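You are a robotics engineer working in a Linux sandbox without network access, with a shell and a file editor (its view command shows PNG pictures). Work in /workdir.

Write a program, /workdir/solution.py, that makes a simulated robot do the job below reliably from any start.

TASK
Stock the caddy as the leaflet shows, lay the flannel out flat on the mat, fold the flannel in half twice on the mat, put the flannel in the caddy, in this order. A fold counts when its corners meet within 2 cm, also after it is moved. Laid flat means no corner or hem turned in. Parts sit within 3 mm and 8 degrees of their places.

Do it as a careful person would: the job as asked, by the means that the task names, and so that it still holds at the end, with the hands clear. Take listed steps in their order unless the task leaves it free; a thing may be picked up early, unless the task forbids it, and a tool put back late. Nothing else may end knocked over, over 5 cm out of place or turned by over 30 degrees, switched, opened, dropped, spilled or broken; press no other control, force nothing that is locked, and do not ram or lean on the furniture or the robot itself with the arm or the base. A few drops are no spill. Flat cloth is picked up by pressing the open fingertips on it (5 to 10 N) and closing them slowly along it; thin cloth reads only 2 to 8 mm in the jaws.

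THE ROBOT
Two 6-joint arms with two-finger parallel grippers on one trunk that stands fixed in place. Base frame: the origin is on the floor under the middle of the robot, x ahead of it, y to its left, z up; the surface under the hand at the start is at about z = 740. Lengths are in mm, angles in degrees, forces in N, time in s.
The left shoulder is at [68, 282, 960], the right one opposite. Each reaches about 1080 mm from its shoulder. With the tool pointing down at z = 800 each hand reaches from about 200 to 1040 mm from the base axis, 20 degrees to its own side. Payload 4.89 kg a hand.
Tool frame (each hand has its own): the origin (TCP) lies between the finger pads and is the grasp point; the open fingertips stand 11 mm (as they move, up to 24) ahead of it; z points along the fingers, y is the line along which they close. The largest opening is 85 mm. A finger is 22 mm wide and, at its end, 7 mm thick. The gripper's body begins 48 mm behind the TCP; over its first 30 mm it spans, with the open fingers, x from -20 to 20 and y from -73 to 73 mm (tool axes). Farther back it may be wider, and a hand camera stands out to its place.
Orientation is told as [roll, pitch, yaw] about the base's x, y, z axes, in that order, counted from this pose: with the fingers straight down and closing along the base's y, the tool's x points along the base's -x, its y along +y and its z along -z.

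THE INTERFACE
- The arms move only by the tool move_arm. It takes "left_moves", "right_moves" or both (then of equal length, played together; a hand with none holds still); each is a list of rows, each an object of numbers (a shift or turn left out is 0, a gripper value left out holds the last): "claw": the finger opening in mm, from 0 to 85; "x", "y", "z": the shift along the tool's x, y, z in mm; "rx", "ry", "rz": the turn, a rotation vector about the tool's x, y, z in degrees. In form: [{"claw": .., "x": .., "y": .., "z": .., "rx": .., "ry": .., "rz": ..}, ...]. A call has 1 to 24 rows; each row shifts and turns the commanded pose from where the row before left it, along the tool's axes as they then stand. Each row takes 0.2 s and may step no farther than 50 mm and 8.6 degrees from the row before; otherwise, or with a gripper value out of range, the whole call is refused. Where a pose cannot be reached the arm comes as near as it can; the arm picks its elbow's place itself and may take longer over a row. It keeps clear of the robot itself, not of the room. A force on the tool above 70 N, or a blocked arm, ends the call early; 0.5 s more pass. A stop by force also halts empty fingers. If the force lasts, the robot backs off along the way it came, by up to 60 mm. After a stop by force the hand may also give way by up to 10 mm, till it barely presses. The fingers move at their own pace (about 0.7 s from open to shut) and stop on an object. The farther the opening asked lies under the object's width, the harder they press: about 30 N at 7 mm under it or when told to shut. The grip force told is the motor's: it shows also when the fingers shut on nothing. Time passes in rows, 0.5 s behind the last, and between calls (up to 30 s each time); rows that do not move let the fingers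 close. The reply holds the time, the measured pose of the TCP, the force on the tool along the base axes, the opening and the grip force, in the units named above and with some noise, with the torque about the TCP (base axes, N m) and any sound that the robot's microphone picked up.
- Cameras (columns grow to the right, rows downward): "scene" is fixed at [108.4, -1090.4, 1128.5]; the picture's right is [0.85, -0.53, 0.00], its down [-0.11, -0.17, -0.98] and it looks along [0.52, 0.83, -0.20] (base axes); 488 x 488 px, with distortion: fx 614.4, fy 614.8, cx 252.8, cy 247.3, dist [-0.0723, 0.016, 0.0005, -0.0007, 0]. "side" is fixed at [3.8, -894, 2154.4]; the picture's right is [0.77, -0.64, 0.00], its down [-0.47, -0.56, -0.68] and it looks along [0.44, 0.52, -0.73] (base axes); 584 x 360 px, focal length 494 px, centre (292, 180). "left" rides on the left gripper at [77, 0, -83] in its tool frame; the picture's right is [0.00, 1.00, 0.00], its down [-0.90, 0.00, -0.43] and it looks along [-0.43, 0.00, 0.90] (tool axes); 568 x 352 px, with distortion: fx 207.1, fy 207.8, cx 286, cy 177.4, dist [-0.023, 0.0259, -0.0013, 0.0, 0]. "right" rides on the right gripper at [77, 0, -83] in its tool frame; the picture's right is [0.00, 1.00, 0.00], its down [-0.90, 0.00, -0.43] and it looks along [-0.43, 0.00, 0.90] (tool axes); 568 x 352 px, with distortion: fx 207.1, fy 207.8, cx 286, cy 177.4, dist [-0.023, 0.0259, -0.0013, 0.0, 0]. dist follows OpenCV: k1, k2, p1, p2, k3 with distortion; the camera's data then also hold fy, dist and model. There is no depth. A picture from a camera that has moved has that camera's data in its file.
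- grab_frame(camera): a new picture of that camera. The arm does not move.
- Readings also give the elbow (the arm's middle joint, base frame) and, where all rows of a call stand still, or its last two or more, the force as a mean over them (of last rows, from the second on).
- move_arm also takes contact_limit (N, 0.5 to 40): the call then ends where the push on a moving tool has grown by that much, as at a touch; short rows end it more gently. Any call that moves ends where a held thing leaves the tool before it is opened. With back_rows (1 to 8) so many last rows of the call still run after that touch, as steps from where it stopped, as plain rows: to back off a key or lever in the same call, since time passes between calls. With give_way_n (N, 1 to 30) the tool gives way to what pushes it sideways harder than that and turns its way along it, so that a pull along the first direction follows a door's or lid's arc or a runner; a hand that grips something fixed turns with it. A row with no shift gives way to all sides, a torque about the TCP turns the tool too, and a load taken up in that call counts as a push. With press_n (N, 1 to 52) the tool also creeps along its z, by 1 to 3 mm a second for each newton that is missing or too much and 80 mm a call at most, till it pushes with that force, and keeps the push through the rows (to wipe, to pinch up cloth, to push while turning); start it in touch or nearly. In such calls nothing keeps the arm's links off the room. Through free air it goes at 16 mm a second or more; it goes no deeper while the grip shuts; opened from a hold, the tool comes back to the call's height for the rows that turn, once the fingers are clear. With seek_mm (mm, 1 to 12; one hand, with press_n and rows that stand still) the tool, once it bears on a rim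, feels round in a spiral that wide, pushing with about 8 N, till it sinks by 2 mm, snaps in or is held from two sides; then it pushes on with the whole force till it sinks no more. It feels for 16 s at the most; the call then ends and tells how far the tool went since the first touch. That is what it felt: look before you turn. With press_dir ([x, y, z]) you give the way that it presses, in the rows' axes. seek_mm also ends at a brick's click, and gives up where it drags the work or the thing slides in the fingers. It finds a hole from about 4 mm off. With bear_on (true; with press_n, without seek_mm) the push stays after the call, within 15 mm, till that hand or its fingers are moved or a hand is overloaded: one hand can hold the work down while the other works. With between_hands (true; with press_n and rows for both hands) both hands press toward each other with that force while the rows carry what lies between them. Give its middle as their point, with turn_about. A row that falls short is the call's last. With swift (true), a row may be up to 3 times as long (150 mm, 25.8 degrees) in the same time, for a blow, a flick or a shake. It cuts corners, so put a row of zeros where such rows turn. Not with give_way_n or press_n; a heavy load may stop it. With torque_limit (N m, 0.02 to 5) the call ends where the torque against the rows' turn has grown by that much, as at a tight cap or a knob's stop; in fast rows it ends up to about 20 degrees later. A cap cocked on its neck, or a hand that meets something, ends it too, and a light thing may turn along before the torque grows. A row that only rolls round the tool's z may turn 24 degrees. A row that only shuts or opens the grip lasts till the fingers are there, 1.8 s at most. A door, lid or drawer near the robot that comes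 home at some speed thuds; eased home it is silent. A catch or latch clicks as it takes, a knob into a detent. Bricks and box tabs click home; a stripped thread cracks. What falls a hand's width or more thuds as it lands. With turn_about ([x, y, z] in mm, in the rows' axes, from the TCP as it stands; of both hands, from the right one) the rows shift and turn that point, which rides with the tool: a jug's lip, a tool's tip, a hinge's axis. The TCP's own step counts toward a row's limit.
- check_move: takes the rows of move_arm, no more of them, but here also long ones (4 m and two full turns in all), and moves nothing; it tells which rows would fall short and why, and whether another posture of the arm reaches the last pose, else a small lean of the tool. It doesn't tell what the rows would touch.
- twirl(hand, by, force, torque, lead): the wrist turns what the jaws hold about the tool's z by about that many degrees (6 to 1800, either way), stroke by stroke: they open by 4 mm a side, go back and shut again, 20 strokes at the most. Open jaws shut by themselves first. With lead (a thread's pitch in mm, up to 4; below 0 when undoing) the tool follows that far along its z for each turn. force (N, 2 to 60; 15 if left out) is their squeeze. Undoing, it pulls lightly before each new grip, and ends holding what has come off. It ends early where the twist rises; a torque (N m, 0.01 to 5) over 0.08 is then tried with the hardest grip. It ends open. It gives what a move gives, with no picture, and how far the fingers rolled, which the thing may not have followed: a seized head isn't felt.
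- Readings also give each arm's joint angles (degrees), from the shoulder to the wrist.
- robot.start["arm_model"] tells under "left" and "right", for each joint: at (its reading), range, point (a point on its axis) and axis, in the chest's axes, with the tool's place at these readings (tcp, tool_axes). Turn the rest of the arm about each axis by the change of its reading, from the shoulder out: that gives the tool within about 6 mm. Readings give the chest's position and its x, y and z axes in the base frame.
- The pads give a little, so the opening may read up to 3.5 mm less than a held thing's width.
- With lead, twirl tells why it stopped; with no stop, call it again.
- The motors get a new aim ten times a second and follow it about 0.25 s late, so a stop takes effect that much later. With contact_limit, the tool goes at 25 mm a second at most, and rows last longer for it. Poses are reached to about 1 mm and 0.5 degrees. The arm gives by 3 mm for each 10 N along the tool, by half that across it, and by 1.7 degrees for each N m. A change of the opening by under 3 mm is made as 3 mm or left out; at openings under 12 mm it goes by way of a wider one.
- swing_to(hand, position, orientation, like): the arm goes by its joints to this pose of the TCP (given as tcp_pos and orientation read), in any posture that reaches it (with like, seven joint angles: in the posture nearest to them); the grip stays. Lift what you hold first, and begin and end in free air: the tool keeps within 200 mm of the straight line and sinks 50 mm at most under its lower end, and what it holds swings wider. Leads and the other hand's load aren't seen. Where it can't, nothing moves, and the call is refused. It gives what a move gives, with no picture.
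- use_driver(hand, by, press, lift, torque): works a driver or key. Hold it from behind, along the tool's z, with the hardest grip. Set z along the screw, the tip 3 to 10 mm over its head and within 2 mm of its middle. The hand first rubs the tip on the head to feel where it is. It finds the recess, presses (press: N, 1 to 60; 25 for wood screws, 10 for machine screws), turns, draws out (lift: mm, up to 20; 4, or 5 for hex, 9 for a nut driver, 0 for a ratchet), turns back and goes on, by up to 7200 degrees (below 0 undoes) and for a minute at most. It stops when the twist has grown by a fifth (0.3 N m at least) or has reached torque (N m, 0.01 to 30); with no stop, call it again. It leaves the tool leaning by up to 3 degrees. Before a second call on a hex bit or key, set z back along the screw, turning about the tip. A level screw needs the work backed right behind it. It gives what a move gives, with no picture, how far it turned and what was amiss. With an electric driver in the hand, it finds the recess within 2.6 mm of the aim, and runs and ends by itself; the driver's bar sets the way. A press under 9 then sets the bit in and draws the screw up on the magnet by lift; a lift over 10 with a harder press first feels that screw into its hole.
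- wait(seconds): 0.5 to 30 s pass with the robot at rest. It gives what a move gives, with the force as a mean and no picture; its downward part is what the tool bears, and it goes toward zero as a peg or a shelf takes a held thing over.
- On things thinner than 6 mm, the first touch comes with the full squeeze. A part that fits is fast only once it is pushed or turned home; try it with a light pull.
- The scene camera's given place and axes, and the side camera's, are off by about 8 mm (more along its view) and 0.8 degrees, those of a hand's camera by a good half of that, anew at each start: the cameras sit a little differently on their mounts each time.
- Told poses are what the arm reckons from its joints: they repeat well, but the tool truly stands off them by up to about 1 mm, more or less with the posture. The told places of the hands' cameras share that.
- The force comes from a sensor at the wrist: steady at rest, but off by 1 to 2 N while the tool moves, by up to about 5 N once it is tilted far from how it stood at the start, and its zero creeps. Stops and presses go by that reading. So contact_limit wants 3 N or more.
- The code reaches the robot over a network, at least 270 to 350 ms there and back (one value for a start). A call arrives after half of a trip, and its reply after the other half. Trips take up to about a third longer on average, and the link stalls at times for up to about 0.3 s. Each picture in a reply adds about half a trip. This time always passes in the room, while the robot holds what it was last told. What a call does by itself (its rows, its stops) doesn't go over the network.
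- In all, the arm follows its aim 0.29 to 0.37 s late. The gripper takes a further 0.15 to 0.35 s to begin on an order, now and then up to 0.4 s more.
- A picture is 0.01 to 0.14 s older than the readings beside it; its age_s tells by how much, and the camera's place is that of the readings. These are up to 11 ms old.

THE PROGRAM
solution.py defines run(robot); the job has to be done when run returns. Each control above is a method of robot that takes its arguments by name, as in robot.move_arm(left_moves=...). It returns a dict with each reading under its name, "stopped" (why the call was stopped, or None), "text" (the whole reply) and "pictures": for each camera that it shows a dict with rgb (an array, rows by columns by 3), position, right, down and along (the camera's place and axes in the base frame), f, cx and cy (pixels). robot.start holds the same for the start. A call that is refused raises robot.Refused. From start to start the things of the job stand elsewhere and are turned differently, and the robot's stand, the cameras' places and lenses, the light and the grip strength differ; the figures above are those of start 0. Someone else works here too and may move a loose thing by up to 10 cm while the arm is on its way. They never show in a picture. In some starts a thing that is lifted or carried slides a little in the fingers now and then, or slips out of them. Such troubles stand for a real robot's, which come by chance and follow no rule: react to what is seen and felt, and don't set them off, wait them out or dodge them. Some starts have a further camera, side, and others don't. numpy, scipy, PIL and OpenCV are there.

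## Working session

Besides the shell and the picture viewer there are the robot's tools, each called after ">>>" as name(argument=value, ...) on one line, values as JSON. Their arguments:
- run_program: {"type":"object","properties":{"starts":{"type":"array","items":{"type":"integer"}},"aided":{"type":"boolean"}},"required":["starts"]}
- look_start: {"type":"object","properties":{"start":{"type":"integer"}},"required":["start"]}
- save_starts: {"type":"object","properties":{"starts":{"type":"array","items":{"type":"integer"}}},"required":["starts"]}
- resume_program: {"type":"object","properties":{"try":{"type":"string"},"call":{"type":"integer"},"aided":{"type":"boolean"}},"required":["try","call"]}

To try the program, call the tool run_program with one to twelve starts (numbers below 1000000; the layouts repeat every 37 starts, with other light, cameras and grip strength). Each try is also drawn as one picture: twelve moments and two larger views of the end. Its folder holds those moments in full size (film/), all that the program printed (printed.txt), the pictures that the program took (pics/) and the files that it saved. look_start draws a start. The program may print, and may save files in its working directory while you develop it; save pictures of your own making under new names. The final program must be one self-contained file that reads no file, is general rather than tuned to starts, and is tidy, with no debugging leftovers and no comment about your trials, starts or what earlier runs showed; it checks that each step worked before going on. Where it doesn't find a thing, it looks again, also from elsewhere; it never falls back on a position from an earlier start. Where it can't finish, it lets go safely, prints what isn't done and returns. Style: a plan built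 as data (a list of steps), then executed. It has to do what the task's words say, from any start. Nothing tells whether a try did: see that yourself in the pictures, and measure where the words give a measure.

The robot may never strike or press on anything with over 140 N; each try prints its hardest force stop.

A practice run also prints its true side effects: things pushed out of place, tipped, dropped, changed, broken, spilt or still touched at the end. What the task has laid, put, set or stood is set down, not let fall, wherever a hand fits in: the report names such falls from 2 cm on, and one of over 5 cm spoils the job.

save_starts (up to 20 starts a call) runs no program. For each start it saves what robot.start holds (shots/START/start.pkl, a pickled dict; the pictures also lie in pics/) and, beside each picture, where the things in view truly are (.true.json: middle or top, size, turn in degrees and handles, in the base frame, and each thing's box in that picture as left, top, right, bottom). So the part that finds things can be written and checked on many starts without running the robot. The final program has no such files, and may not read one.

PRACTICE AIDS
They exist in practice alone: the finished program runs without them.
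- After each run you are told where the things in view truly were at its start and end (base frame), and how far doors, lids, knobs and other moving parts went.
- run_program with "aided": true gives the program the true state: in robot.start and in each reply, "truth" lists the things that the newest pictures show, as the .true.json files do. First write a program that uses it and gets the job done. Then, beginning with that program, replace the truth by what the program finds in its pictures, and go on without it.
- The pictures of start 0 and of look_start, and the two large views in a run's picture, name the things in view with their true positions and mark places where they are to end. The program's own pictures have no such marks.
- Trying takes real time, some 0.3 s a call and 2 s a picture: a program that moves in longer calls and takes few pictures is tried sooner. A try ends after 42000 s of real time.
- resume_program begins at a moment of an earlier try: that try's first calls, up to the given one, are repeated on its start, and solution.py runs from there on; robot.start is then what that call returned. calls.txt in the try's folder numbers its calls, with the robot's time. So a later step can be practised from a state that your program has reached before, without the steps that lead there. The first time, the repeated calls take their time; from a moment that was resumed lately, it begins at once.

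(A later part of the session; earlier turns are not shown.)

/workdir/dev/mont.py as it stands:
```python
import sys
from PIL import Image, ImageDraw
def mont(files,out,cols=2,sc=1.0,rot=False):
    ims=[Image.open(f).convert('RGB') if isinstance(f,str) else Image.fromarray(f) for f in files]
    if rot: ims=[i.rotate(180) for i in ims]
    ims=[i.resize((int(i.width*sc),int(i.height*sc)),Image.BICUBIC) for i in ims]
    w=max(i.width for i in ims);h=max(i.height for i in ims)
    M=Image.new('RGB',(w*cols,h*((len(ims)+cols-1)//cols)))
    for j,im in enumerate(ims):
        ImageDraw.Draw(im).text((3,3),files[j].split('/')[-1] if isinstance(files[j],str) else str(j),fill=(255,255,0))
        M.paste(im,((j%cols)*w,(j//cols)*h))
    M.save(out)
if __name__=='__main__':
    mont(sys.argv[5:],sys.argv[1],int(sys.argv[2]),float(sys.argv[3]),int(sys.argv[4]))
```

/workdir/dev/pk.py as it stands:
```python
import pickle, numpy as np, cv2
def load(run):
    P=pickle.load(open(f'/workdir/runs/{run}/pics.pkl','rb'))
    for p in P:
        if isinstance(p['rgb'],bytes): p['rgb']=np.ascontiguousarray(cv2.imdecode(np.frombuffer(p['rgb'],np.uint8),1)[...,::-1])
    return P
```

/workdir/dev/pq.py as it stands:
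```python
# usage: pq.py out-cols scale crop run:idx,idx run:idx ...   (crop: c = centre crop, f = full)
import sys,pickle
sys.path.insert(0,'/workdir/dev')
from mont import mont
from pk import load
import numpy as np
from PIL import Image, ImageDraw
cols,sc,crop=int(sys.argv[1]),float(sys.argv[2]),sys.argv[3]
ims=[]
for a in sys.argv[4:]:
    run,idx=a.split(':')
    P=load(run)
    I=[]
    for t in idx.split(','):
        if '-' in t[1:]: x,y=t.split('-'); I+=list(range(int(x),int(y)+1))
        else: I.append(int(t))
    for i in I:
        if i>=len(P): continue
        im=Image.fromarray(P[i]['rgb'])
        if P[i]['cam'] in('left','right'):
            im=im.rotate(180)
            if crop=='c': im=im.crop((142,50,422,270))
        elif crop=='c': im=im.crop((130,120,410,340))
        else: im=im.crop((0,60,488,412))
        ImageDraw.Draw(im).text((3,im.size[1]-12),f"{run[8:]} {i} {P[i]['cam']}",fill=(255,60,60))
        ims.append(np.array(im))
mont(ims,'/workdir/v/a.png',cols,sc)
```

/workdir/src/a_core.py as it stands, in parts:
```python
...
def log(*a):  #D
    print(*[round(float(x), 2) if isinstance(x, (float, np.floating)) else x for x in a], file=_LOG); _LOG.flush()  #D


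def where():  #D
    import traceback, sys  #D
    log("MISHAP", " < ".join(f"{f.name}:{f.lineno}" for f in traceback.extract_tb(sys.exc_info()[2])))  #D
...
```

View /workdir/v/a.png

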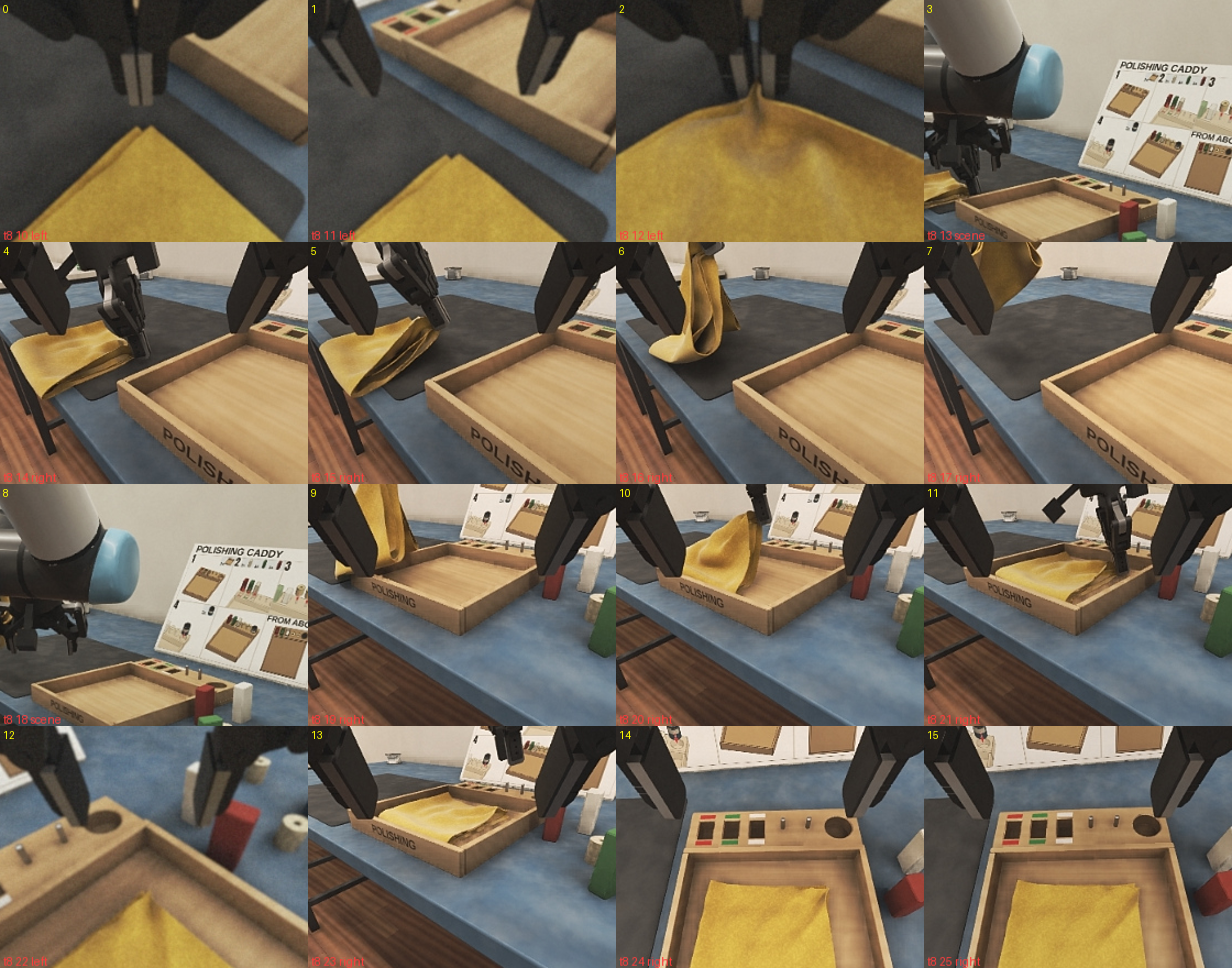

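```bash
cd /workdir; python dev/ls.py 053_start5 053_start24 053_start25 053_start10 053_start19 053_start4 | cut -c1-175
```

```text
== 053_start5
         [lay ]
 255 p59   225, 265, 10|  151, 211,  1|  114, 102,  1|  189, 145,  1| 0.16 HEM 155.15 0.17 8.36
         hL3.3 T291 hL3.3 T395 hR4.4 triangle hL3.3 edge
 421 p68    32, 277,  6|  152,  -7, -1|  235,  39, 27|  246, 306,  1| 0.54 HEM 295.41 0.57 17.46
         hR8.9 hL2.2 edge
 472 p71    70,  43, 21|  230,  57,  4|  219, 360, 10|   45, 340, 13| 0.73 HEM 302.93 0.76 7.54
         hF9.2,1.9 fling
 569 p81    15,  40, 13|  325,  74, 14|  296, 386,  3|   36, 348,  1| 0.95 FLAT? 0.99 [323.8 314.6 279.3 318.5] 4.73 [10.2 0.3 1.9 1.5]
         hR3.3 hL3.3 edge
 611 p84    76,  46,  3|  228,  48, 23|  235, 323,  2|   84, 358,  5| 0.67 HEM 309.56 0.7 4.18
         hF2.2,4.4 fling
 683 p92    16,  41,  9|  327,  30,  1|  323, 336,  1|   15, 347,  4| 0.98 FLAT? 1.01 [299. 314. 318.7 316.4] 2.46 [ 0.8 6.5 11.4 5.2]
         hR8.5 hL2.2 edge
 725 p95    27,  57, 16|  210,  49, 14|  220, 351, 18|   66, 358, 14| 0.75 HEM 305.01 0.78 8.06
         hF4.1,1.9 fling
 811 p104   15,  36, 13|  324,  60, 10|  300, 373,  1|    9, 337,  9| 0.95 FLAT? 0.99 [321.4 313.8 283.6 316.9] 3.39 [6.9 3.2 3.5 3.1]
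         hR3.7 hL3.0 edge
 862 p107   72,  33,  8|  221,  40, 17|  223, 338,  3|   66, 347,  6| 0.7 HEM 313.34 0.73 5.0
         hF1.9,3.0 fling
 960 p117   11,  45,  1|  299,   4,  1|  325, 317,  1|   19, 352,  7| 0.97 FLAT? 1.0 [296.7 316.7 315.4 314.1] 3.42 [0.6 6.3 5.9 6.7]
         hR0.0 hR3.0 hL2.2 edge
1024 p121   61,  31, 14|  223,  37,  2|  228, 345, 10|   73, 338, 15| 0.74 HEM 308.92 0.76 9.78
         SHORT !fling<take_by_faces<overhang<slide<go
1092 p126  -47,  40,-17|  111,  54,  2|   71, 358,  5|  -25, 328, -1| 0.63 HEM 291.06 0.64 8.26
         hL3.7 T356 hL3.3 T411 hR2.2 triangle hL3.0 edge
== 053_start24
         [lay ]
 425 p93   263, 245, 13|  221, 165,  1|  199,  26,  1|  289, 148,  1| 0.18 HEM 204.42 0.2 25.18
         hL4.8 T375 hL2.6 T425 hR2.9 triangle hL1.9 edge
 591 p102   60,  42, 10|  243,  42,  1|  203, 338, 33|   14, 339,  8| 0.69 HEM 297.69 0.72 17.28
         hR1.6 hL2.6 edge
 642 p105   61, 136,  2|  238,  35, 24|  212, 331, 12|   45, 338,  7| 0.66 HEM 250.26 0.7 3.12
         hL2.6 T314 hL2.9 T361 hL2.6 T375 hR2.6 triangle hL2.6 edge
 856 p116   92,  23,  8|  255,  35,  9|  238, 336,  8|   17, 322,  7| 0.61 HEM 301.14 0.63 16.14
         hR1.9 hL1.9 edge
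 906 p119   58,  35, 11|  223,  57, 20|  219, 337,  6|   60, 347,  1| 0.72 HEM 311.35 0.76 4.25
         hF1.9,9.6 fling
 987 p127    9,  37,  8|  324,  51,  3|  325, 349,  1|   10, 351,  1| 0.98 FLAT? 1.03 [321.4 307.5 313. 317.9] 4.47 [2.2 9.9 1.9 2.1]
         hR2.6 hL3.2 edge
1036 p130   89,  37, 22|  215,  34,  3|  234, 341,  4|   50, 322,  4| 0.66 HEM 297.08 0.69 5.46
         hF1.9,2.6 fling
1140 p140    4,  40, 22|  311,  12,  3|  323, 326, 14|   10, 341,  4| 0.98 FLAT? 1.02 [301.8 314.6 320.9 316.9] 3.38 [0.7 1.2 0.6 6.3]
         hR1.6 hL1.9 edge
== 053_start25
         [lay ]
 247 p59   243, 311, 12|  177, 240,  1|  128, 134,  3|  233, 201,  1| 0.17 HEM 167.14 0.17 23.82
         hL3.2 T310 hL2.4 T392 hR2.7 triangle hL2.0 edge
 416 p68    64,  20,  1|  308,  51,  5|  237, 348,  1|   19, 326,  1| 0.72 HEM 305.31 0.75 5.45
         hF2.0,1.5 fling
 486 p76    28,  47,  1|  295,  76,  1|  325, 355,  1|   12, 349,  1| 0.98 FLAT? 1.01 [308. 310.4 321.8 315.3] 6.08 [10.5 17.9 12.6 1.9]
         hR2.7 hL2.4 edge
 536 p79    44,  34, 13|  230,  42,  9|  227, 336,  4|   45, 343, 10| 0.77 HEM 312.45 0.81 6.29
         hF2.0,6.5 fling
 634 p89     0,  40, 11|  297,  38, 12|  325, 338,  8|   12, 353,  8| 0.99 FLAT? 1.03 [313.5 314.2 319.2 313.1] 2.39 [ 2.3 10.6 3.7 0.9]
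         hR2.7 hL1.2 hL2.4 edge
 698 p93    72,  50,  1|  208,  39,  1|  215, 350,  3|   69, 354,  1| 0.67 HEM 305.15 0.69 8.76
         hF1.5,1.5 fling
 767 p101   30,  45,  1|  280,  42,  2|  332, 347,  2|   18, 347,  1| 0.94 FLAT? 1.0 [283.9 317.2 320.9 317.4] 4.99 [8.9 4.5 8.5 4.4]
         hR2.7 hL2.4 edge
 817 p104   43,  36, 10|  227,  43, 10|  229, 329,  4|   50, 347,  8| 0.77 HEM 312.29 0.8 7.24
         hF2.7,2.4 fling
 914 p114    2,  38,  4|  299,  53,  8|  309, 349,  8|    3, 345,  9| 0.96 FLAT? 0.99 [307.8 311.3 299.3 313.6] 2.6 [ 2.5 10.6 3.5 0.4]
         hR2.7 hL3.2 edge
 964 p117   72,  62,  1|  201,  41,  2|  187, 342, 12|   66, 357,  1| 0.67 HEM 298.67 0.69 9.25
         hF1.5,2.4 fling
1045 p126   23,  50,  1|  315,  20, 11|  329, 332,  1|   18, 350,  1| 0.99 FLAT? 1.04 [316. 313.3 321.5 315.7] 1.91 [14.2 1.4 13.2 2.7]
         hR0.0 hR0.3 hR3.2 hL0.0 hL2.4 edge
1134 p132  101, -11,  5|  237,  39, 20|  233, 316,  3|   70, 296, 17| 0.63 HEM 311.27 0.67 13.16
         hF2.4,2.0 fling
1226 p142   16,  38,  1|  304,  67,  8|  303, 367, 11|    3, 344, 15| 0.94 FLAT? 0.99 [303.9 310.3 300.1 316.1] 4.31 [ 2.5 12.7 2.5 0.3]
== 053_start10
         [lay ]
 281 p65   168, 304,  1|  104, 237,  1|   66, 114,  1|  168, 198,  1| 0.18 HEM 169.87 0.18 12.09
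         hL3.7 T367 hL3.7 T430 hR2.2 triangle hL1.5 edge
 440 p74    49,  33,  1|  260,  52,  9|  255, 355,  9|   37, 333, 19| 0.69 HEM 300.35 0.71 8.32
         hF1.9,8.5 fling
 525 p83    20,  47,  1|  307,  18,  1|  323, 333,  5|   15, 350, 13| 0.99 FLAT? 1.01 [311.2 313. 313.9 314.4] 6.91 [13.6 4.1 2.9 1.4]
         hR2.2 hL2.2 edge
 576 p86    52,  30,  3|  244,  40, 13|  234, 348,  2|   47, 342,  8| 0.74 HEM 311.49 0.77 4.41
         hF1.9,1.9 fling
 648 p94    10,  33,  4|  302,  45, 19|  319, 342,  1|   13, 349,  7| 0.95 FLAT? 1.0 [324.1 315.3 284.2 315. ] 10.32 [ 2. 18.9 0.3 1. ]
         hR3.0 hL0.0 hL2.2 edge
 713 p98    69,  -6, -1|  199,  53,  4|  231, 348, 22|   12, 302,  1| 0.76 HEM 308.77 0.8 7.55
         hF3.0,10.4 fling
 798 p107   22,  36,  1|  307,  18,  2|  322, 336,  1|   16, 348,  1| 0.95 FLAT? 0.99 [297.9 313. 301.5 316.3] 3.29 [1. 3.4 2. 2.2]
         hR1.9 hL3.0 edge
 852 p110   47,  51,  4|  249,  42,  5|  241, 354,  3|   61, 367,  5| 0.74 HEM 312.43 0.77 3.89
         hF1.5,9.6 fling
 929 p118   10,  34, 10|  309,  29, 21|  331, 338, 12|   20, 349,  4| 0.99 FLAT? 1.03 [317.3 315.9 314.5 313.5] 1.89 [0.9 8.9 1.7 1.1]
         IRON IRON IRON
 962 p119   10,  32,  5|  309,  29, 21|  333, 338,  9|   19, 349,  4| 0.99 FLAT? 1.04 [319.1 315.7 313.6 313.6] 1.94 [ 2. 10.6 1.2 0.6]
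         [fold] hF1.9,1.9 !fold_once [lay ]
1081 p133  190, 199,  2|  214, 110,  2|  194, 203,  4|   78, 122, 28| 0.21 HEM 81.52 0.22 10.71
         hL3.7 T253 hL2.2 T411 hR2.2 triangle hL4.1 edge
== 053_start19
         [lay ]
 272 p59   224, 324,  8|  152, 262,  1|   98, 149,  1|  213, 241,  9| 0.17 HEM 185.94 0.18 16.36
         hL3.5 T409 hR2.9 triangle hL2.9 edge
 395 p66    31,  41,  1|  247,  52, 33|  234, 340, 19|   18, 350,  2| 0.69 HEM 303.79 0.71 5.65
         hF1.7,1.7 fling
 457 p73    12,  30,  1|  327,  32,  7|  321, 347,  1|    6, 346,  1| 0.98 FLAT? 1.02 [312.2 311.3 315.6 315.3] 1.3 [0.9 0.3 7.4 2.1]
         IRON IRON IRON
 491 p74    12,  30,  1|  327,  32,  5|  321, 347,  1|    6, 346,  1| 0.98 FLAT? 1.02 [314.3 311.9 314.3 314.6] 1.89 [0.7 1.8 4.8 2.3]
         [fold] hF2.0,1.7
 563 p83   -39,  50, -2|  273,  58,  1|  273,  52,  8|  -42,  55,  2| 0.51 FOLDED [317.4 158.7 317. 156.4] [4.8 5. 5. 4.8] 
         [fold] hF2.9,2.9
 615 p93   106,  51, 15|  108,  55,  1|  103,  50,  7|  115,  58,  8| 0.26 FOLDED [163.4 159.9 159. 158.4] [8.1 8.1 3.6 1.5] 
         [see ] [put ] hF6.4,9.6
 705 p107   72,-231,  8|   64,-220, 12|   22,-125, 35|   26,-113, 22| 0.29 FOLDED [137. 157. 219.5 205.8] [ 3.5 2.4 52.4 52.4] 
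         !stow<check_tray<check_folds [lay ]
 718 p109   72,-231,  8|   64,-220, 12|   22,-125, 35|   26,-113, 22| 0.29 HEM 185.57 0.4 37.52
         FETCH hL3.2
 753 p110  135, 105,  1|   40, 109,  1|  129, 108, 16|  116, 119, 12| 0.21 HEM 82.55 0.22 13.29
         hL2.9 T325 hL2.9 T394 hR7.5 triangle hL3.2 edge
 913 p119   21,  44,  6|  264,  59, 11|  256, 338, 26|   31, 358,  1| 0.72 HEM 308.33 0.74 5.48
         hF2.0,2.0 fling
 986 p127    6,  35,  5|  323,  31,  9|  329, 342,  6|   15, 351,  1| 1.0 FLAT? 1.02 [314.2 309.4 313.2 316.7] 1.91 [1.5 1.2 0.4 4.2]
         IRON IRON IRON IRON
1030 p128    6,  35,  4|  323,  29,  4|  329, 342,  3|   15, 352,  1| 1.0 FLAT? 1.02 [314.7 309.4 314. 317. ] 1.75 [0.8 2.8 0.8 3.4]
         [fold] hF2.0,1.7
1115 p139  -46,  52,  4|  -40,  50, -3|  271,  53,  5|  268,  52, 15| 0.51 FOLDED [316.1 157.6 314.3 155.6] [3. 3.6 3.6 3.2] 
         [fold] hF2.3,2.9
1159 p147  114,  53, 10|  106,  50, 14|  107,  55,  1|  106,  54,  7| 0.27 FOLDED [161.7 163. 155.7 158.4] [4.1 6. 6. 1.9] 
         [see ] [put ] hF5.5,8.4
1248 p161   59,-221,  5|   72,-227,  5|   60,-220, 15|   59,-221,  7| 0.27 FOLDED [162.9 160.4 163.8 162.4] [3.4 3.3 3.3 3.4] 
1260 p162   59,-221,  5|   72,-227,  5|   60,-221, 14|   59,-221,  7| 0.27 FOLDED [162.4 161.5 164.6 161.8] [2.7 2.4 2.4 2.7] 
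         [take]
== 053_start4
         [lay ]
 291 p60   257, 252, 15|  220, 164,  1|  235,  53,  1|  303, 156,  1| 0.17 HEM 163.64 0.18 20.14
         hL4.0 T360 hL2.8 T400 hR2.8 triangle hL6.0 edge
 457 p69   101,   7,  3|  267,  59, 16|  233, 319, 10|   36, 313,  1| 0.62 HEM 307.34 0.64 8.55
         hF2.0,1.6 fling
 541 p78    16,  35,  3|  332,  37,  1|  317, 333, 10|   12, 350,  1| 1.0 FLAT? 1.02 [314.5 309.1 315.2 315.3] 2.68 [ 1.5 3.8 10.6 0.4]
         hR2.8 hL2.0 edge
 594 p81    37,  39,  2|  228,  33,  1|  234, 328,  2|   44, 341,  1| 0.74 HEM 299.7 0.77 6.74
         hF2.0,2.0 fling
 669 p89    18,  31,  3|  325,  43, 23|  327, 347, 15|   25, 335,  1| 0.99 FLAT? 1.03 [313.1 310.2 322.4 313.9] 3.01 [ 2.6 0.5 3. 11.9]
         hR3.6 hL1.6 SHORT !smooth<draw_over_edge<follow<carry<go
 715 p92   190, 245, 10|  132, 134,  1|   76,  74,  1|  128, 115,  2| 0.22 HEM 169.31 0.23 16.02
         hL3.6 T372 hL4.4 T367 hL3.6 T411 hR3.2 triangle hL2.4 edge
 926 p103   47,  45,  9|  247,  33, 17|  239, 318,  9|   48, 345,  6| 0.62 HEM 303.0 0.64 7.18
         hF2.0,1.6 fling
 999 p111   15,  38,  8|  326,  30,  7|  320, 333,  1|   11, 350,  3| 0.99 FLAT? 1.02 [315.5 311.5 312. 315.4] 2.43 [5.3 3.6 7.4 1.2]
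         IRON IRON IRON
1034 p112   14,  38,  7|  326,  29,  5|  320, 333,  1|   11, 350,  3| 0.99 FLAT? 1.02 [315.5 311.6 313.5 315.4] 2.64 [4.9 1.8 7.9 0.9]
         [fold] hF2.0,1.6
1106 p121  -42,  52,  1|  259,  62,  1|  268,  53, 18|  -41,  50,  2| 0.5 FOLDED [313.8 159. 317. 157.2] [4.2 4.7 4.7 2.4] 
         [fold] hF2.4,2.4
1149 p129  110,  53, 17|  107,  61,  1|  107,  53, 11|  114,  54, 17| 0.27 FOLDED [165.7 162.5 157.2 156.9] [5. 5. 3.8 1.6] 
         [see ] [put ] hF4.0,6.0
1237 p143   74,-220,  6|   63,-210, 21|   61,-223, 13|   62,-219,  5| 0.26 FOLDED [162.5 159.3 160.8 157.9] [3. 3. 2.2 2.2] 
1249 p144   74,-220,  6|   63,-210, 20|   61,-223, 13|   62,-219,  5| 0.26 FOLDED [161.4 159.6 160.7 157.4] [2.9 2.9 3.2 3.2] 
         [take]
```

```bash
cd /workdir; python - <<'EOF'
import sys; sys.path.insert(0,'/workdir/dev')
from pk import load
from mont import mont
import numpy as np, cv2
ims=[]
for a in "053_start5:81,92,104,117 053_start24:127,140 053_start25:76,89,101,114,126,142 053_start10:83,94,107,119 053_start4:78,89,112 053_start19:73".split():
    run,idx=a.split(':'); P=load(run)
    for i in map(int,idx.split(',')):
        im=np.ascontiguousarray(P[i]['rgb'][::-1,::-1][135:320,175:385]).astype(np.float32)
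        g=im[...,0]+im[...,1]; m=(im[...,1]-im[...,2]>50); med=np.median(g[m])
        im=np.clip(128+(g/med-1)*420,0,255)[...,None]*np.where(m[...,None],[1,1,0.6],[0,0,0])+np.where(m[...,None],0,im*0.7)
        im=cv2.resize(im.astype(np.uint8),None,fx=1.5,fy=1.5,interpolation=cv2.INTER_CUBIC)
        cv2.putText(im,f'{run[9:]} {i}',(5,15),0,0.5,(255,60,60)); ims.append(im)
mont(ims,'/workdir/v/a.png',5,1.0)
EOF
```

```text
(no output)
```

View /workdir/v/a.png

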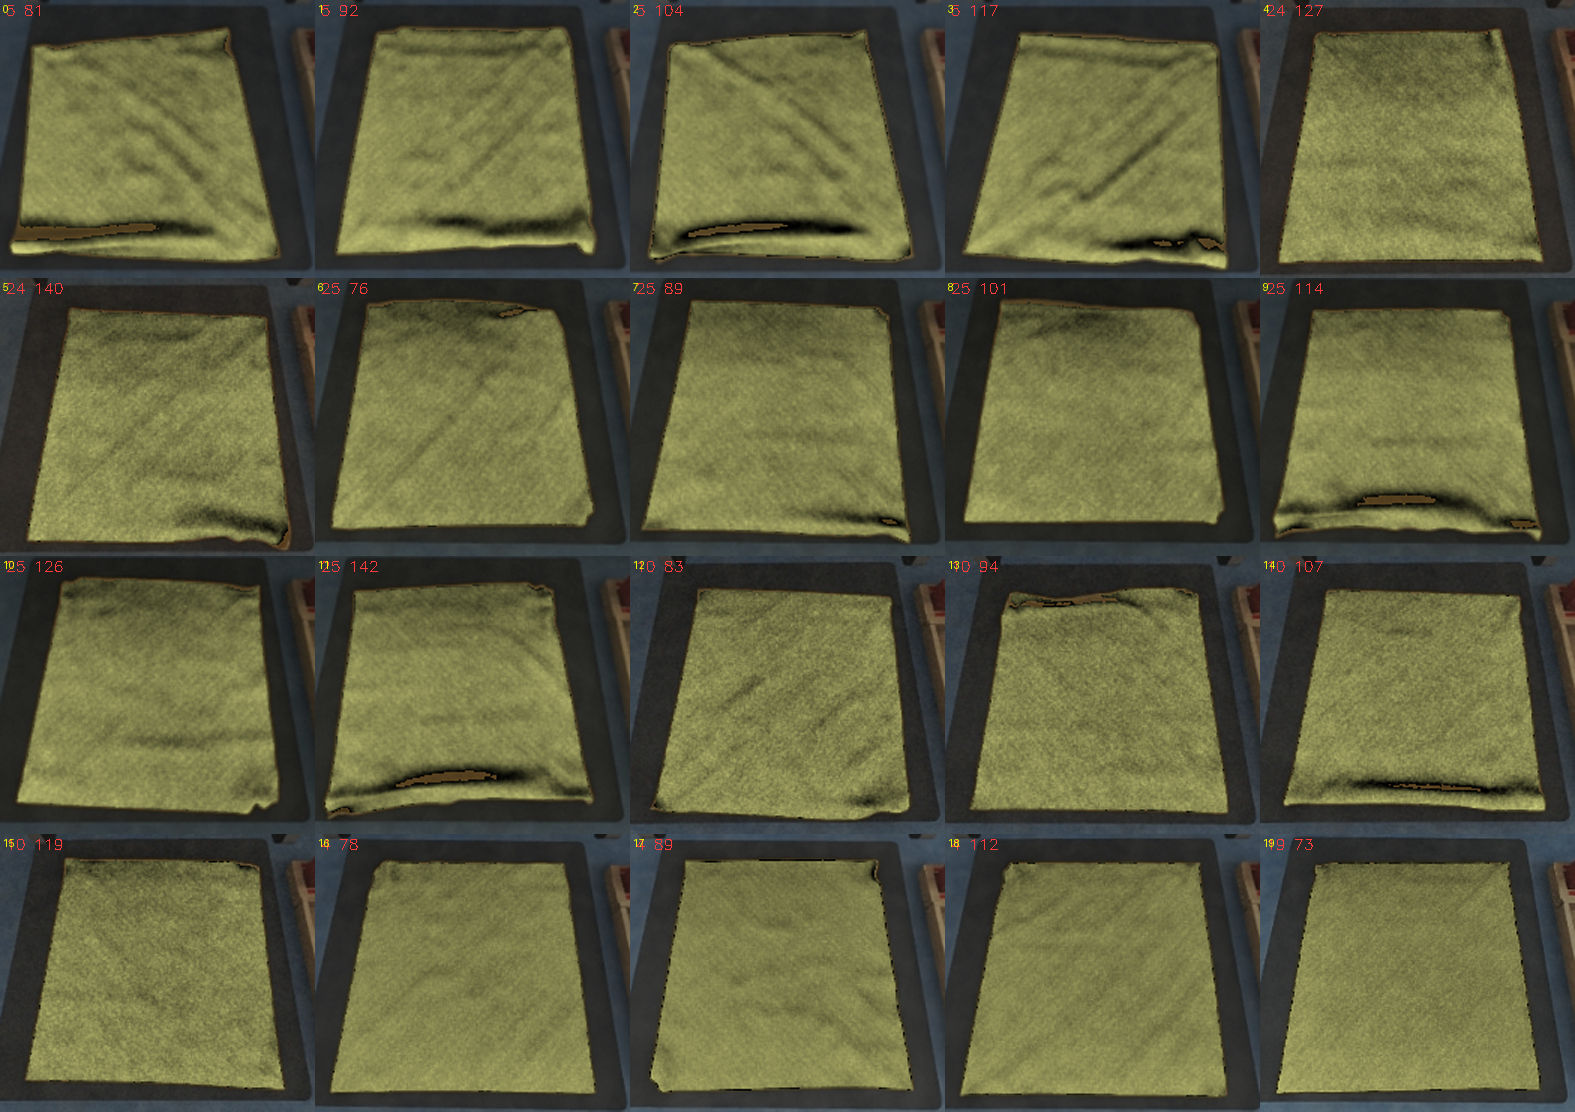

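```bash
cd /workdir/dev; python pq.py 6 0.92 c 053_start5:76-80 053_start19:68 053_start25:109-113 053_start19:71 053_start10:102-106 053_start19:72 053_start5:112-116 053_start24:139; grep "pic 7[5-9] \|pic 8[01] \|STRETCH\|ENDS" ../runs/053_start5/log.txt | sed -n 3,16p | cut -c1-140;  grep "pic 1\(09\|1[0-4]\) " ../runs/053_start25/log.txt | cut -c1-140
```

```text
STRETCH 303.17 [0.2, 0.8, 0.0, 0.0, 2.2]
ENDS [55. 36.] [ 53. 341.]
ENDS [-38.5  31.5] [-64.5 324. ]
ENDS [-49.5  24.8] [-63.5 303.1]
   pic 75 left [[689, 454, 755], [719, 157, 744], [557, 135, 757], [552, 438, 705]] 768.0 0.69
ENDS [-49.5  23.9] [-64.5 301.5]
   pic 76 left [[688, 454, 755], [718, 156, 745], [558, 135, 758], [551, 435, 702]] 768.0 0.69
ENDS [-47.5  22.7] [-65.5 319.7]
   pic 77 left [[686, 453, 755], [717, 156, 745], [554, 125, 754], [566, 435, 722]] 767.0 0.69
   pic 78 right [[686, 453, 755], [717, 156, 745], [554, 125, 754], [566, 435, 722]] 767.0 0.69
STRETCH 11.0 [0.0, 0.8, 2.5]
   pic 79 left [[889, 493, 745], [919, 181, 756], [616, 142, 771], [634, 453, 743]] 773.0 0.94
   pic 80 right [[889, 493, 745], [919, 181, 756], [616, 142, 771], [634, 453, 743]] 773.0 0.94
   pic 81 left [[890, 493, 745], [919, 181, 756], [609, 147, 755], [630, 455, 743]] 765.0 0.95
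   pic 109 left [[752, 390, 745], [607, 396, 718], [604, 86, 720], [773, 107, 751]] 765.0 0.67
   pic 110 left [[751, 391, 746], [609, 394, 749], [611, 85, 748], [772, 107, 752]] 766.0 0.69
   pic 111 right [[751, 391, 746], [609, 394, 749], [611, 85, 748], [772, 107, 752]] 766.0 0.69
   pic 112 left [[954, 406, 750], [671, 408, 767], [671, 90, 767], [944, 110, 750]] 775.0 0.93
   pic 113 right [[954, 406, 750], [671, 408, 767], [671, 90, 767], [944, 110, 750]] 776.0 0.93
   pic 114 left [[954, 406, 750], [648, 402, 751], [647, 95, 746], [944, 110, 750]] 761.0 0.96
```

View /workdir/v/a.png

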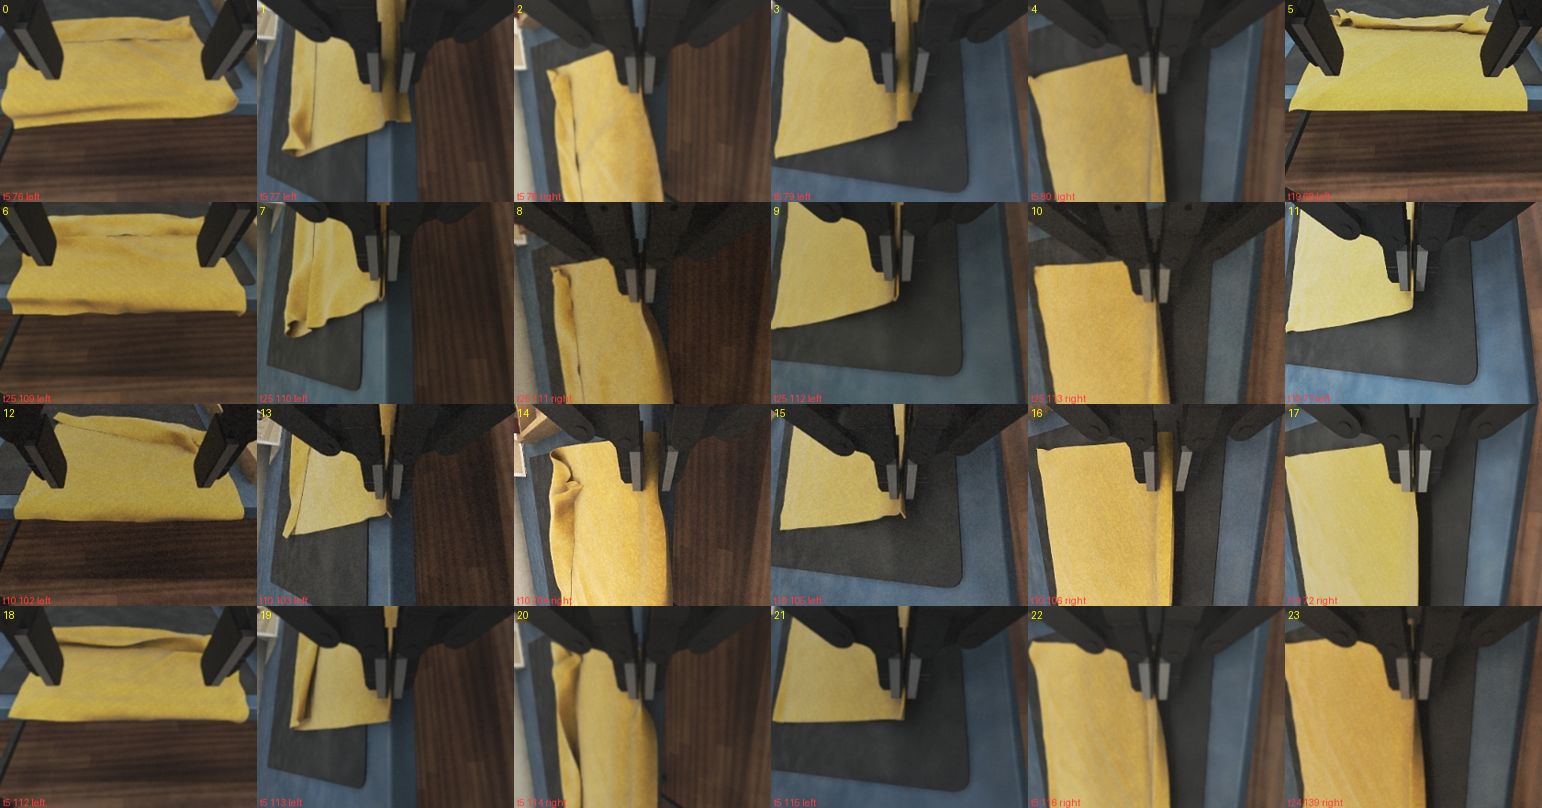

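```bash
cd /workdir; cat > dev/lo.py <<'EOF'
# overhang story of each fling: measured ends (x), true near corners (past brink, z), grip, outcome
import sys,re,numpy as np
for run in sys.argv[1:]:
    L=open(f'/workdir/runs/{run}/log.txt').read().split('\n'); cal=[l for l in L if l.startswith('calibration')][-1]; mat=np.array(eval(cal[cal.index('['):]))[12:14]-[188,198]
    seq=[]; c=None; hold=None; fl=False
    for l in L:
        if l.startswith('   pic') and '[[' in l: c=np.array(eval(l[l.index('[['):l.index(']]')+2]),float)-[*mat,740]
        elif l.startswith('OVERVIEW') and not fl: seq=[]
        elif l.startswith('ENDS'):
            v=list(map(float,re.findall(r'-?\d+\.?\d*',l))); n=c[np.argsort(c[:,0])[:2]]; n=n[np.argsort(n[:,1])]
            seq.append('%4d,%4d'%(-25.5-v[0],-25.5-v[2])); tr='%3d,%3d %3d,%3d'%(-25.5-n[0,0],n[0,2],-25.5-n[1,0],n[1,2])
        elif l.startswith('HOLDS faces'): hold=l.split()[2:4][::-1]
        elif l.startswith('LAY fling'): fl=True
        elif fl and l.startswith(('FLAT?','HEM')):
            fl=False; v=list(map(float,re.findall(r'-?\d+\.?\d*',l)))
            res='min %3d  near %4.1f %4.1f far %4.1f %4.1f'%(min(v[1:5]),v[6],v[9],v[7],v[8]) if l[0]=='F' else 'BAD'
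            print('%-7s'%run.replace('_start','/'),'%-42s'%' >'.join(seq),'|',tr,'| %4s %4s |'%tuple(hold),res); seq=[]
EOF
python dev/lo.py $(cd runs; ls -d 052_* 053_*)
```

```text
052/1    -47, -61 >  17,  15 >  23,  21            |  16, -9  17, -1 |  1.9  1.6 | min 299  near  2.5  1.1 far  9.5 15.3
052/10   -70, -42 >  18,  27                       |   2,  6  15,-20 |  1.5  1.9 | min 309  near 13.6  3.1 far  5.3  8.3
052/11   -56, -58 >  16,  21                       |  13,  1  15,  8 |  1.6  2.0 | min 309  near  2.1  0.7 far  4.0  0.6
052/14   -82, -63 >  26,  24                       |  15,-11  20, -5 | 10.0  1.9 | min 313  near  0.4  3.0 far  1.3  5.0
052/19   -87, -74 >  19,  25                       |   2, 14  23, -4 |  1.7  2.0 | min 300  near 20.3  1.8 far 11.4 13.6
052/24  -151, -67 >  34,  21 >  30,  26 >  27,  27 |  18, -6  24,-10 |  1.9  1.6 | min 310  near  2.0  2.8 far  3.2  7.3
052/25   -76, -63 >  17,  19                       |  16,  1  23, -3 |  1.5  1.5 | min 311  near  1.1  2.1 far  4.2  1.9
052/3    -67, -72 >  21,  22                       |  12,-10  20,  3 |  1.6  2.4 | min 311  near  0.1  3.1 far  6.6  8.6
052/4   -160, -82 >  41,  24 >  38,  23 >  43,  22 >  42,  22 |  18,-35  14, -5 |  3.6  2.0 | min 277  near  1.5 18.5 far  1.6  7.4
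052/4   -103, -88 >  16,  14 >  24,  20            |  15,-10  19,  6 |  8.8  1.6 | min 308  near  3.5  2.1 far  5.1  6.1
052/4    -87, -68 >  19,  22                       |  12,-11  21,  6 |  2.0  2.4 | min 312  near 13.1  0.9 far  2.0  9.4
052/6    -57, -52 >  18,  18                       |  14, -5  15,  1 |  2.8  8.1 | min 310  near  4.1  1.0 far  0.8  1.0
052/7    -46, -55 >  27,  15 >  20,  19            |  15, -5  17,  2 |  2.1  1.5 | min 313  near  3.1  0.8 far  1.1 16.7
053/1    -69, -67 >   9,  10 >  16,  17            |   9, -2  18,  1 |  1.6  1.9 | min 296  near  1.8  3.1 far  7.1 12.2
053/1    -71, -89 >  11,   6 >  21,  18            |  18, -3  17, 19 |  1.9  1.9 | min 309  near  3.7  1.5 far  3.2  0.9
053/10   -74, -54 >  -9,  18 >  32,  25 >  26,  26 |   2,-15  14, 15 |  8.5  1.9 | min 311  near 13.6  1.4 far  4.1  2.9
053/10   -77, -75 >  11,  13 >  21,  19            |  17,  1  16,  6 |  1.9  1.9 | min 284  near  2.0  1.0 far 18.9  0.3
053/10   -88, -41 > -16,  24 >  30,  25 >  26,  25 |   2,-13  14, -8 | 10.4  3.0 | min 297  near  1.0  2.2 far  3.4  2.0
053/10   -73, -85 >   9,   7 >  23,  21            |  19, -3  17, -2 |  9.6  1.5 | min 313  near  0.9  1.1 far  8.9  1.7
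053/13   -63, -42 >  10,  22 >  15,  23 >  19,  23 |  11, -5  20,  4 |  1.6  2.1 | min 310  near  1.6  2.4 far  1.1  4.3
053/19   -55, -49 >  25,  24                       |  17, -5  21, -4 |  1.7  1.7 | min 311  near  0.9  2.1 far  0.3  7.4
053/19   -48, -54 >  26,  12 >  21,  19            |  18,  1  14, -3 |  2.0  2.0 | min 309  near  1.5  4.2 far  1.2  0.4
053/2    -80, -29 >   0,  23 >  20,  25            |   8, -7  19, -1 |  1.7  7.1 | min 308  near  2.3  1.7 far  1.6  7.3
053/20   -84, -85 >  10,  12 >  20,  18            |  14, -7  11, -2 |  1.9  1.9 | min 307  near  0.7  8.1 far 10.3  1.6
053/20   -93, -76 >  14,  35 >  26,  24            |  18, -6  24,  1 |  1.9  3.2 | min 308  near  3.7  2.3 far  1.5  5.6
053/24   -86, -87 >  11,  37 >  22,  25            |  18, -3  19,-15 |  9.6  1.9 | min 307  near  2.2  2.1 far  9.9  1.9
053/24  -108, -84 >   4,  14 >  15,  21 >  15,  22 >  32,  24 |  20,  3  21, -2 |  2.6  1.9 | min 301  near  0.7  6.3 far  1.2  0.6
053/25   -83, -51 >   0,  20 >  21,  24            |   8,-11  22, -5 |  1.5  2.0 | min 308  near 10.5  1.9 far 17.9 12.6
053/25   -68, -73 >  -7,  12 >  28,  16 >  25,  36 >  23,  29 |  21,-18  21, -1 |  6.5  2.0 | min 313  near  2.3  0.9 far 10.6  3.7
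053/25   -95, -90 >  12,  10 >  18,  22            |   0,  1  14, -5 |  1.5  1.5 | min 283  near  8.9  4.4 far  4.5  8.5
053/25   -68, -75 >   0,  39 >  25,  35 >  25,  32 >  24,  32 |  15,-20  12,-22 |  2.4  2.7 | min 299  near  2.5  0.4 far 10.6  3.5
053/25   -89, -89 >  33,  17 >  32,  22 >  27,  21 |   2, -8  11, -5 |  2.4  1.5 | min 313  near 14.2  2.7 far  1.4 13.2
053/25  -122, -94 >  -9,  50 >  28,  53 >  19,  40 >  20,  38 |  11,-18  27,-15 |  2.0  2.4 | min 300  near  2.5  0.3 far 12.7  2.5
053/4   -113, -70 >   2,   9 >  15,  19 >  21,  20 |  16,  3  19, -4 |  1.6  2.0 | min 309  near  1.5  0.4 far  3.8 10.6
053/4    -66, -66 >  11,  13 >  19,  19            |  19,  0   1,  1 |  2.0  2.0 | min 310  near  2.6 11.9 far  0.5  3.0
053/4    -68, -79 >  13,  11 >  17,  22            |  11,  7  22, -6 |  1.6  2.0 | min 311  near  5.3  1.2 far  3.6  7.4
053/5    -80, -78 >  13,  39 >  24,  38 >  24,  39 >  22,  40 |  10, 18  17,-38 |  1.9  9.2 | min 279  near 10.2  1.5 far  0.3  1.9
053/5   -102,-110 >  13,  11 >  19,  20            |   7, -5  20,  0 |  4.4  2.2 | min 299  near  0.8  5.2 far  6.5 11.4
053/5    -51, -84 >  15,  -8 >  21,  35 >  21,  19 |  20, -1  20,-17 |  1.9  4.1 | min 283  near  6.9  3.1 far  3.2  3.5
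053/5    -97, -93 >  -3,  11 >   4,  18 >  34,  22 >  25,  23 |   8,-23  16,  1 |  3.0  1.9 | min 296  near  0.6  6.7 far  6.3  5.9
053/6    -40, -66 >  28,   6 >  19,  19            |  16, -6   4, 17 |  2.1  2.1 | min 311  near  2.4  1.4 far  3.6 13.4
053/6    -91, -82 >  12,  12 >  18,  19            |  16, 10  17,  2 |  1.6  2.1 | min 314  near  1.6  1.5 far  3.9  4.2
```

```bash
cd /workdir; grep -n "def iron" -A22 dev/f_fold_v14.txt | cut -c1-190 | head -60; python dev/ls.py $(cd runs; ls -d 052_*) | grep -B1 -A1 "IRON" | cut -c1-150 | head -120
```

```text
139:    def iron(self, hand, tip, level=0.0, turned=0.0):
140-        """Press the crease out of a corner with the shut fingertips.
141-
142-        A corner that is turned under by so much is unrolled inward and drawn back; below zero, it is turned over and unrolled outward."""
143-        rig, depth = self.rig, 10 + abs(turned)
144-
145-        def at(inward, rise):
146-            return self.reaching(hand, at_height(tip.inside(depth + inward), level + rise), wrap(tip.inward, 180), FINGERTIPS)
147-
148-        above, below = (-6, 6) if turned > 0 else (10, 0)
149-        self.go({hand: [at_least(rig.aim[hand], 850), at(above, 80), at(above, 32)]}, claw={hand: 0})
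150-        self.go({hand: [at(below, 7)]}, step=12)
151-        rig.grip({hand: [0] * 4}, press_n=IRON_FORCE, press_dir=downward(rig.aim[hand]))
152-        if turned:
153-            start, inward = rig.aim[hand], self.mat[:3, :2] @ heading(tip.inward)
154-            ways = (2 * turned + 8, -4) if turned > 0 else (2 * turned,)
155-            self.go({hand: [shifted(start, way * inward) for way in ways]}, step=8, press_n=WIPE_FORCE, press_dir=downward(start))
156-        self.go({hand: [shifted(rig.aim[hand], 50 * UP)]}, step=25)
157-
158-    def let_go(self, hands):
159-        """Press the pinched corners on the ground and open the fingers on them, which draws the pinch out again."""
160-        rig = self.rig
161-        rig.grip({hand: [0, 0, 0, 0, 18, 18, 32, 32, 42, 42, 50] for hand in hands}, press_n=4.0, press_dir=downward(rig.aim[hands[0]]))
1004 p108   31,  48,  6|  333,  46,  7|  305, 347, 13|   10, 345,  1| 0.97 FLAT? 1.01 [319.2 309.2 309.8 313. ] 2.17 [13.6 5.3 8.3 3.1]
         IRON IRON IRON IRON
1051 p109   31,  47,  6|  334,  44,  4|  305, 342, 10|    9, 346,  1| 0.97 FLAT? 1.01 [318.5 308. 310.9 313.8] 7.15 [12.6 3.8 14. 3.7]
         IRON IRON
1082 p110   31,  47,  8|  334,  44,  4|  308, 349,  9|    9, 346,  1| 0.97 FLAT? 1.0 [318.2 303.1 311.5 316.4] 7.09 [13.1 4.1 9.5 6.2]
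--
 516 p77    21,  38,  6|  337,  44,  1|  323, 355, 11|   15, 352, 10| 0.99 FLAT? 1.02 [315.2 309. 312.1 313.5] 1.93 [2.1 4. 0.6 0.7]
         IRON IRON IRON IRON
 558 p78    21,  38,  6|  337,  44,  1|  324, 356,  7|   13, 352,  8| 0.99 FLAT? 1.02 [317.1 309.2 310.9 313.4] 2.07 [2.1 5.2 0.7 0.8]
--
 538 p77     7,  37,  4|  320,  23,  5|  328, 336,  1|   13, 352,  1| 0.99 FLAT? 1.03 [313.6 314.4 317.2 314.7] 1.81 [0.4 1.3 5. 3. ]
         IRON IRON IRON IRON
 581 p78     7,  37,  3|  320,  23,  3|  329, 338,  1|   13, 352,  1| 1.0 FLAT? 1.03 [314.3 314.9 315.4 314.9] 1.82 [0.5 1.9 3.1 1.9]
--
 676 p110   10,  35,  1|  323,  36,  4|  320, 342,  2|    4, 349,  1| 0.99 FLAT? 1.03 [310.5 311.8 319.7 316.1] 2.4 [2. 3.2 7.3 2.8]
         IRON IRON IRON IRON
 723 p111   10,  35,  1|  323,  36,  4|  321, 345,  3|    4, 349,  1| 0.99 FLAT? 1.03 [310.2 312.9 319.1 315.4] 3.21 [1.8 1.2 5.2 2.8]
         IRON
 742 p112   10,  35,  1|  323,  36,  4|  321, 345,  3|    4, 349,  1| 0.99 FLAT? 1.03 [311.3 313. 320.4 314.9] 3.29 [2. 3. 6.2 1.9]
--
 475 p75    14,  33,  2|  329,  39,  1|  318, 354, 13|    7, 349,  1| 1.0 FLAT? 1.04 [314.6 311.9 320.2 318. ] 2.75 [1.1 4.2 1.9 2.1]
         IRON IRON IRON IRON
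 515 p76    14,  33,  2|  329,  39,  1|  321, 354, 10|    7, 349,  1| 1.0 FLAT? 1.04 [316.2 311.9 320.3 317.9] 2.83 [1.9 5. 2.7 2.2]
--
 467 p76    18,  33,  1|  319,  44,  1|  322, 350,  1|   11, 350,  4| 1.0 FLAT? 1.03 [311.3 312.8 322.2 316.9] 2.99 [0.1 6.6 8.6 3.1]
         IRON IRON IRON IRON
 514 p77    19,  34,  1|  334,  40,  1|  313, 343,  1|   15, 352,  4| 0.99 FLAT? 1.03 [313. 313.3 315.3 318.5] 4.2 [ 1.4 3.7 11.7 3.2]
         IRON IRON
 543 p78    19,  34,  1|  334,  40,  1|  313, 344,  1|   15, 352,  4| 1.0 FLAT? 1.03 [313.7 314.2 315.4 318.1] 3.24 [ 2. 5.1 11.1 2.8]
         IRON
 563 p79    19,  34,  1|  335,  42,  1|  318, 347,  1|   15, 352,  4| 1.0 FLAT? 1.04 [313. 318. 318.1 316.2] 2.9 [0.8 4. 9.4 2.7]
--
 742 p93    19,  33,  1|  312,  39, 22|  324, 346,  4|   12, 339,  2| 0.98 FLAT? 1.01 [310.6 308.2 318.4 309.7] 3.36 [3.5 5.1 6.1 2.1]
         IRON IRON IRON IRON
 787 p94    11,  33,  1|  321,  34, 13|  326, 347,  3|   12, 339,  2| 0.99 FLAT? 1.01 [309.3 310.1 317.5 308.2] 3.47 [1.2 0.2 5.6 1.3]
         IRON
 803 p95    11,  33,  1|  321,  34, 13|  326, 347,  3|   12, 339,  2| 0.99 FLAT? 1.01 [309.2 310. 319.4 308.7] 3.91 [1.2 0.8 8.3 2.2]
         IRON
 822 p96    18,  37,  1|  323,  41, 14|  335, 354,  5|   21, 343,  2| 0.97 FLAT? 1.0 [302.7 312.8 316.3 305.9] 2.82 [0.5 1.1 3.9 1.1]
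--
 932 p106   22,  43,  1|  315,  25, 16|  315, 338, 14|   18, 349, 11| 0.97 FLAT? 1.02 [316.2 313.6 314.2 312.8] 2.02 [13.1 2. 9.4 0.9]
         IRON IRON IRON IRON
 981 p107   12,  36,  8|  295,   9, 15|  296, 321, 14|    1, 332,  7| 0.98 FLAT? 1.02 [315.5 312. 310.6 316.8] 2.62 [19.4 1.9 12.9 0.6]
         IRON IRON
1014 p108    9,  30,  1|  293,   8, 16|  291, 316, 11|   -1, 330,  6| 0.97 FLAT? 1.01 [314.1 312.7 308.5 315.5] 2.59 [14. 3.6 13.7 1.4]
         IRON IRON
1042 p109    7,  33,  1|  295,  11, 16|  306, 323, 12|    0, 330,  8| 0.97 FLAT? 1.02 [308.5 316. 314.9 310.8] 1.99 [13.9 0.9 4.5 0.5]
--
 634 p83    12,  38,  1|  328,  34,  8|  327, 347,  8|   15, 351,  7| 0.99 FLAT? 1.03 [316.5 310.7 314.1 315.1] 1.98 [4.1 0.8 1. 1. ]
         IRON IRON IRON IRON
 678 p84    12,  38,  1|  330,  33,  5|  328, 347,  2|   15, 351,  4| 0.99 FLAT? 1.03 [316.4 310.8 313.3 315. ] 2.87 [3.8 0.9 3.3 1.8]
--
 473 p74     7,  37,  1|  322,  22, 10|  305, 328,  3|   19, 351,  8| 0.99 FLAT? 1.03 [313.6 314.2 316.4 315.1] 4.08 [ 3.1 1.1 16.7 0.8]
         IRON IRON IRON IRON
 519 p75     7,  37,  1|  323,  23,  6|  331, 340,  1|   21, 352,  5| 1.0 FLAT? 1.03 [314. 314.4 315.9 316.1] 2.67 [2.4 2.9 6.5 1.4]
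         IRON
 536 p76     7,  37,  1|  323,  23,  6|  332, 340,  1|   21, 352,  5| 1.0 FLAT? 1.03 [313.3 314.4 317.1 315.8] 1.7 [2.8 2.3 4.7 1.2]
```

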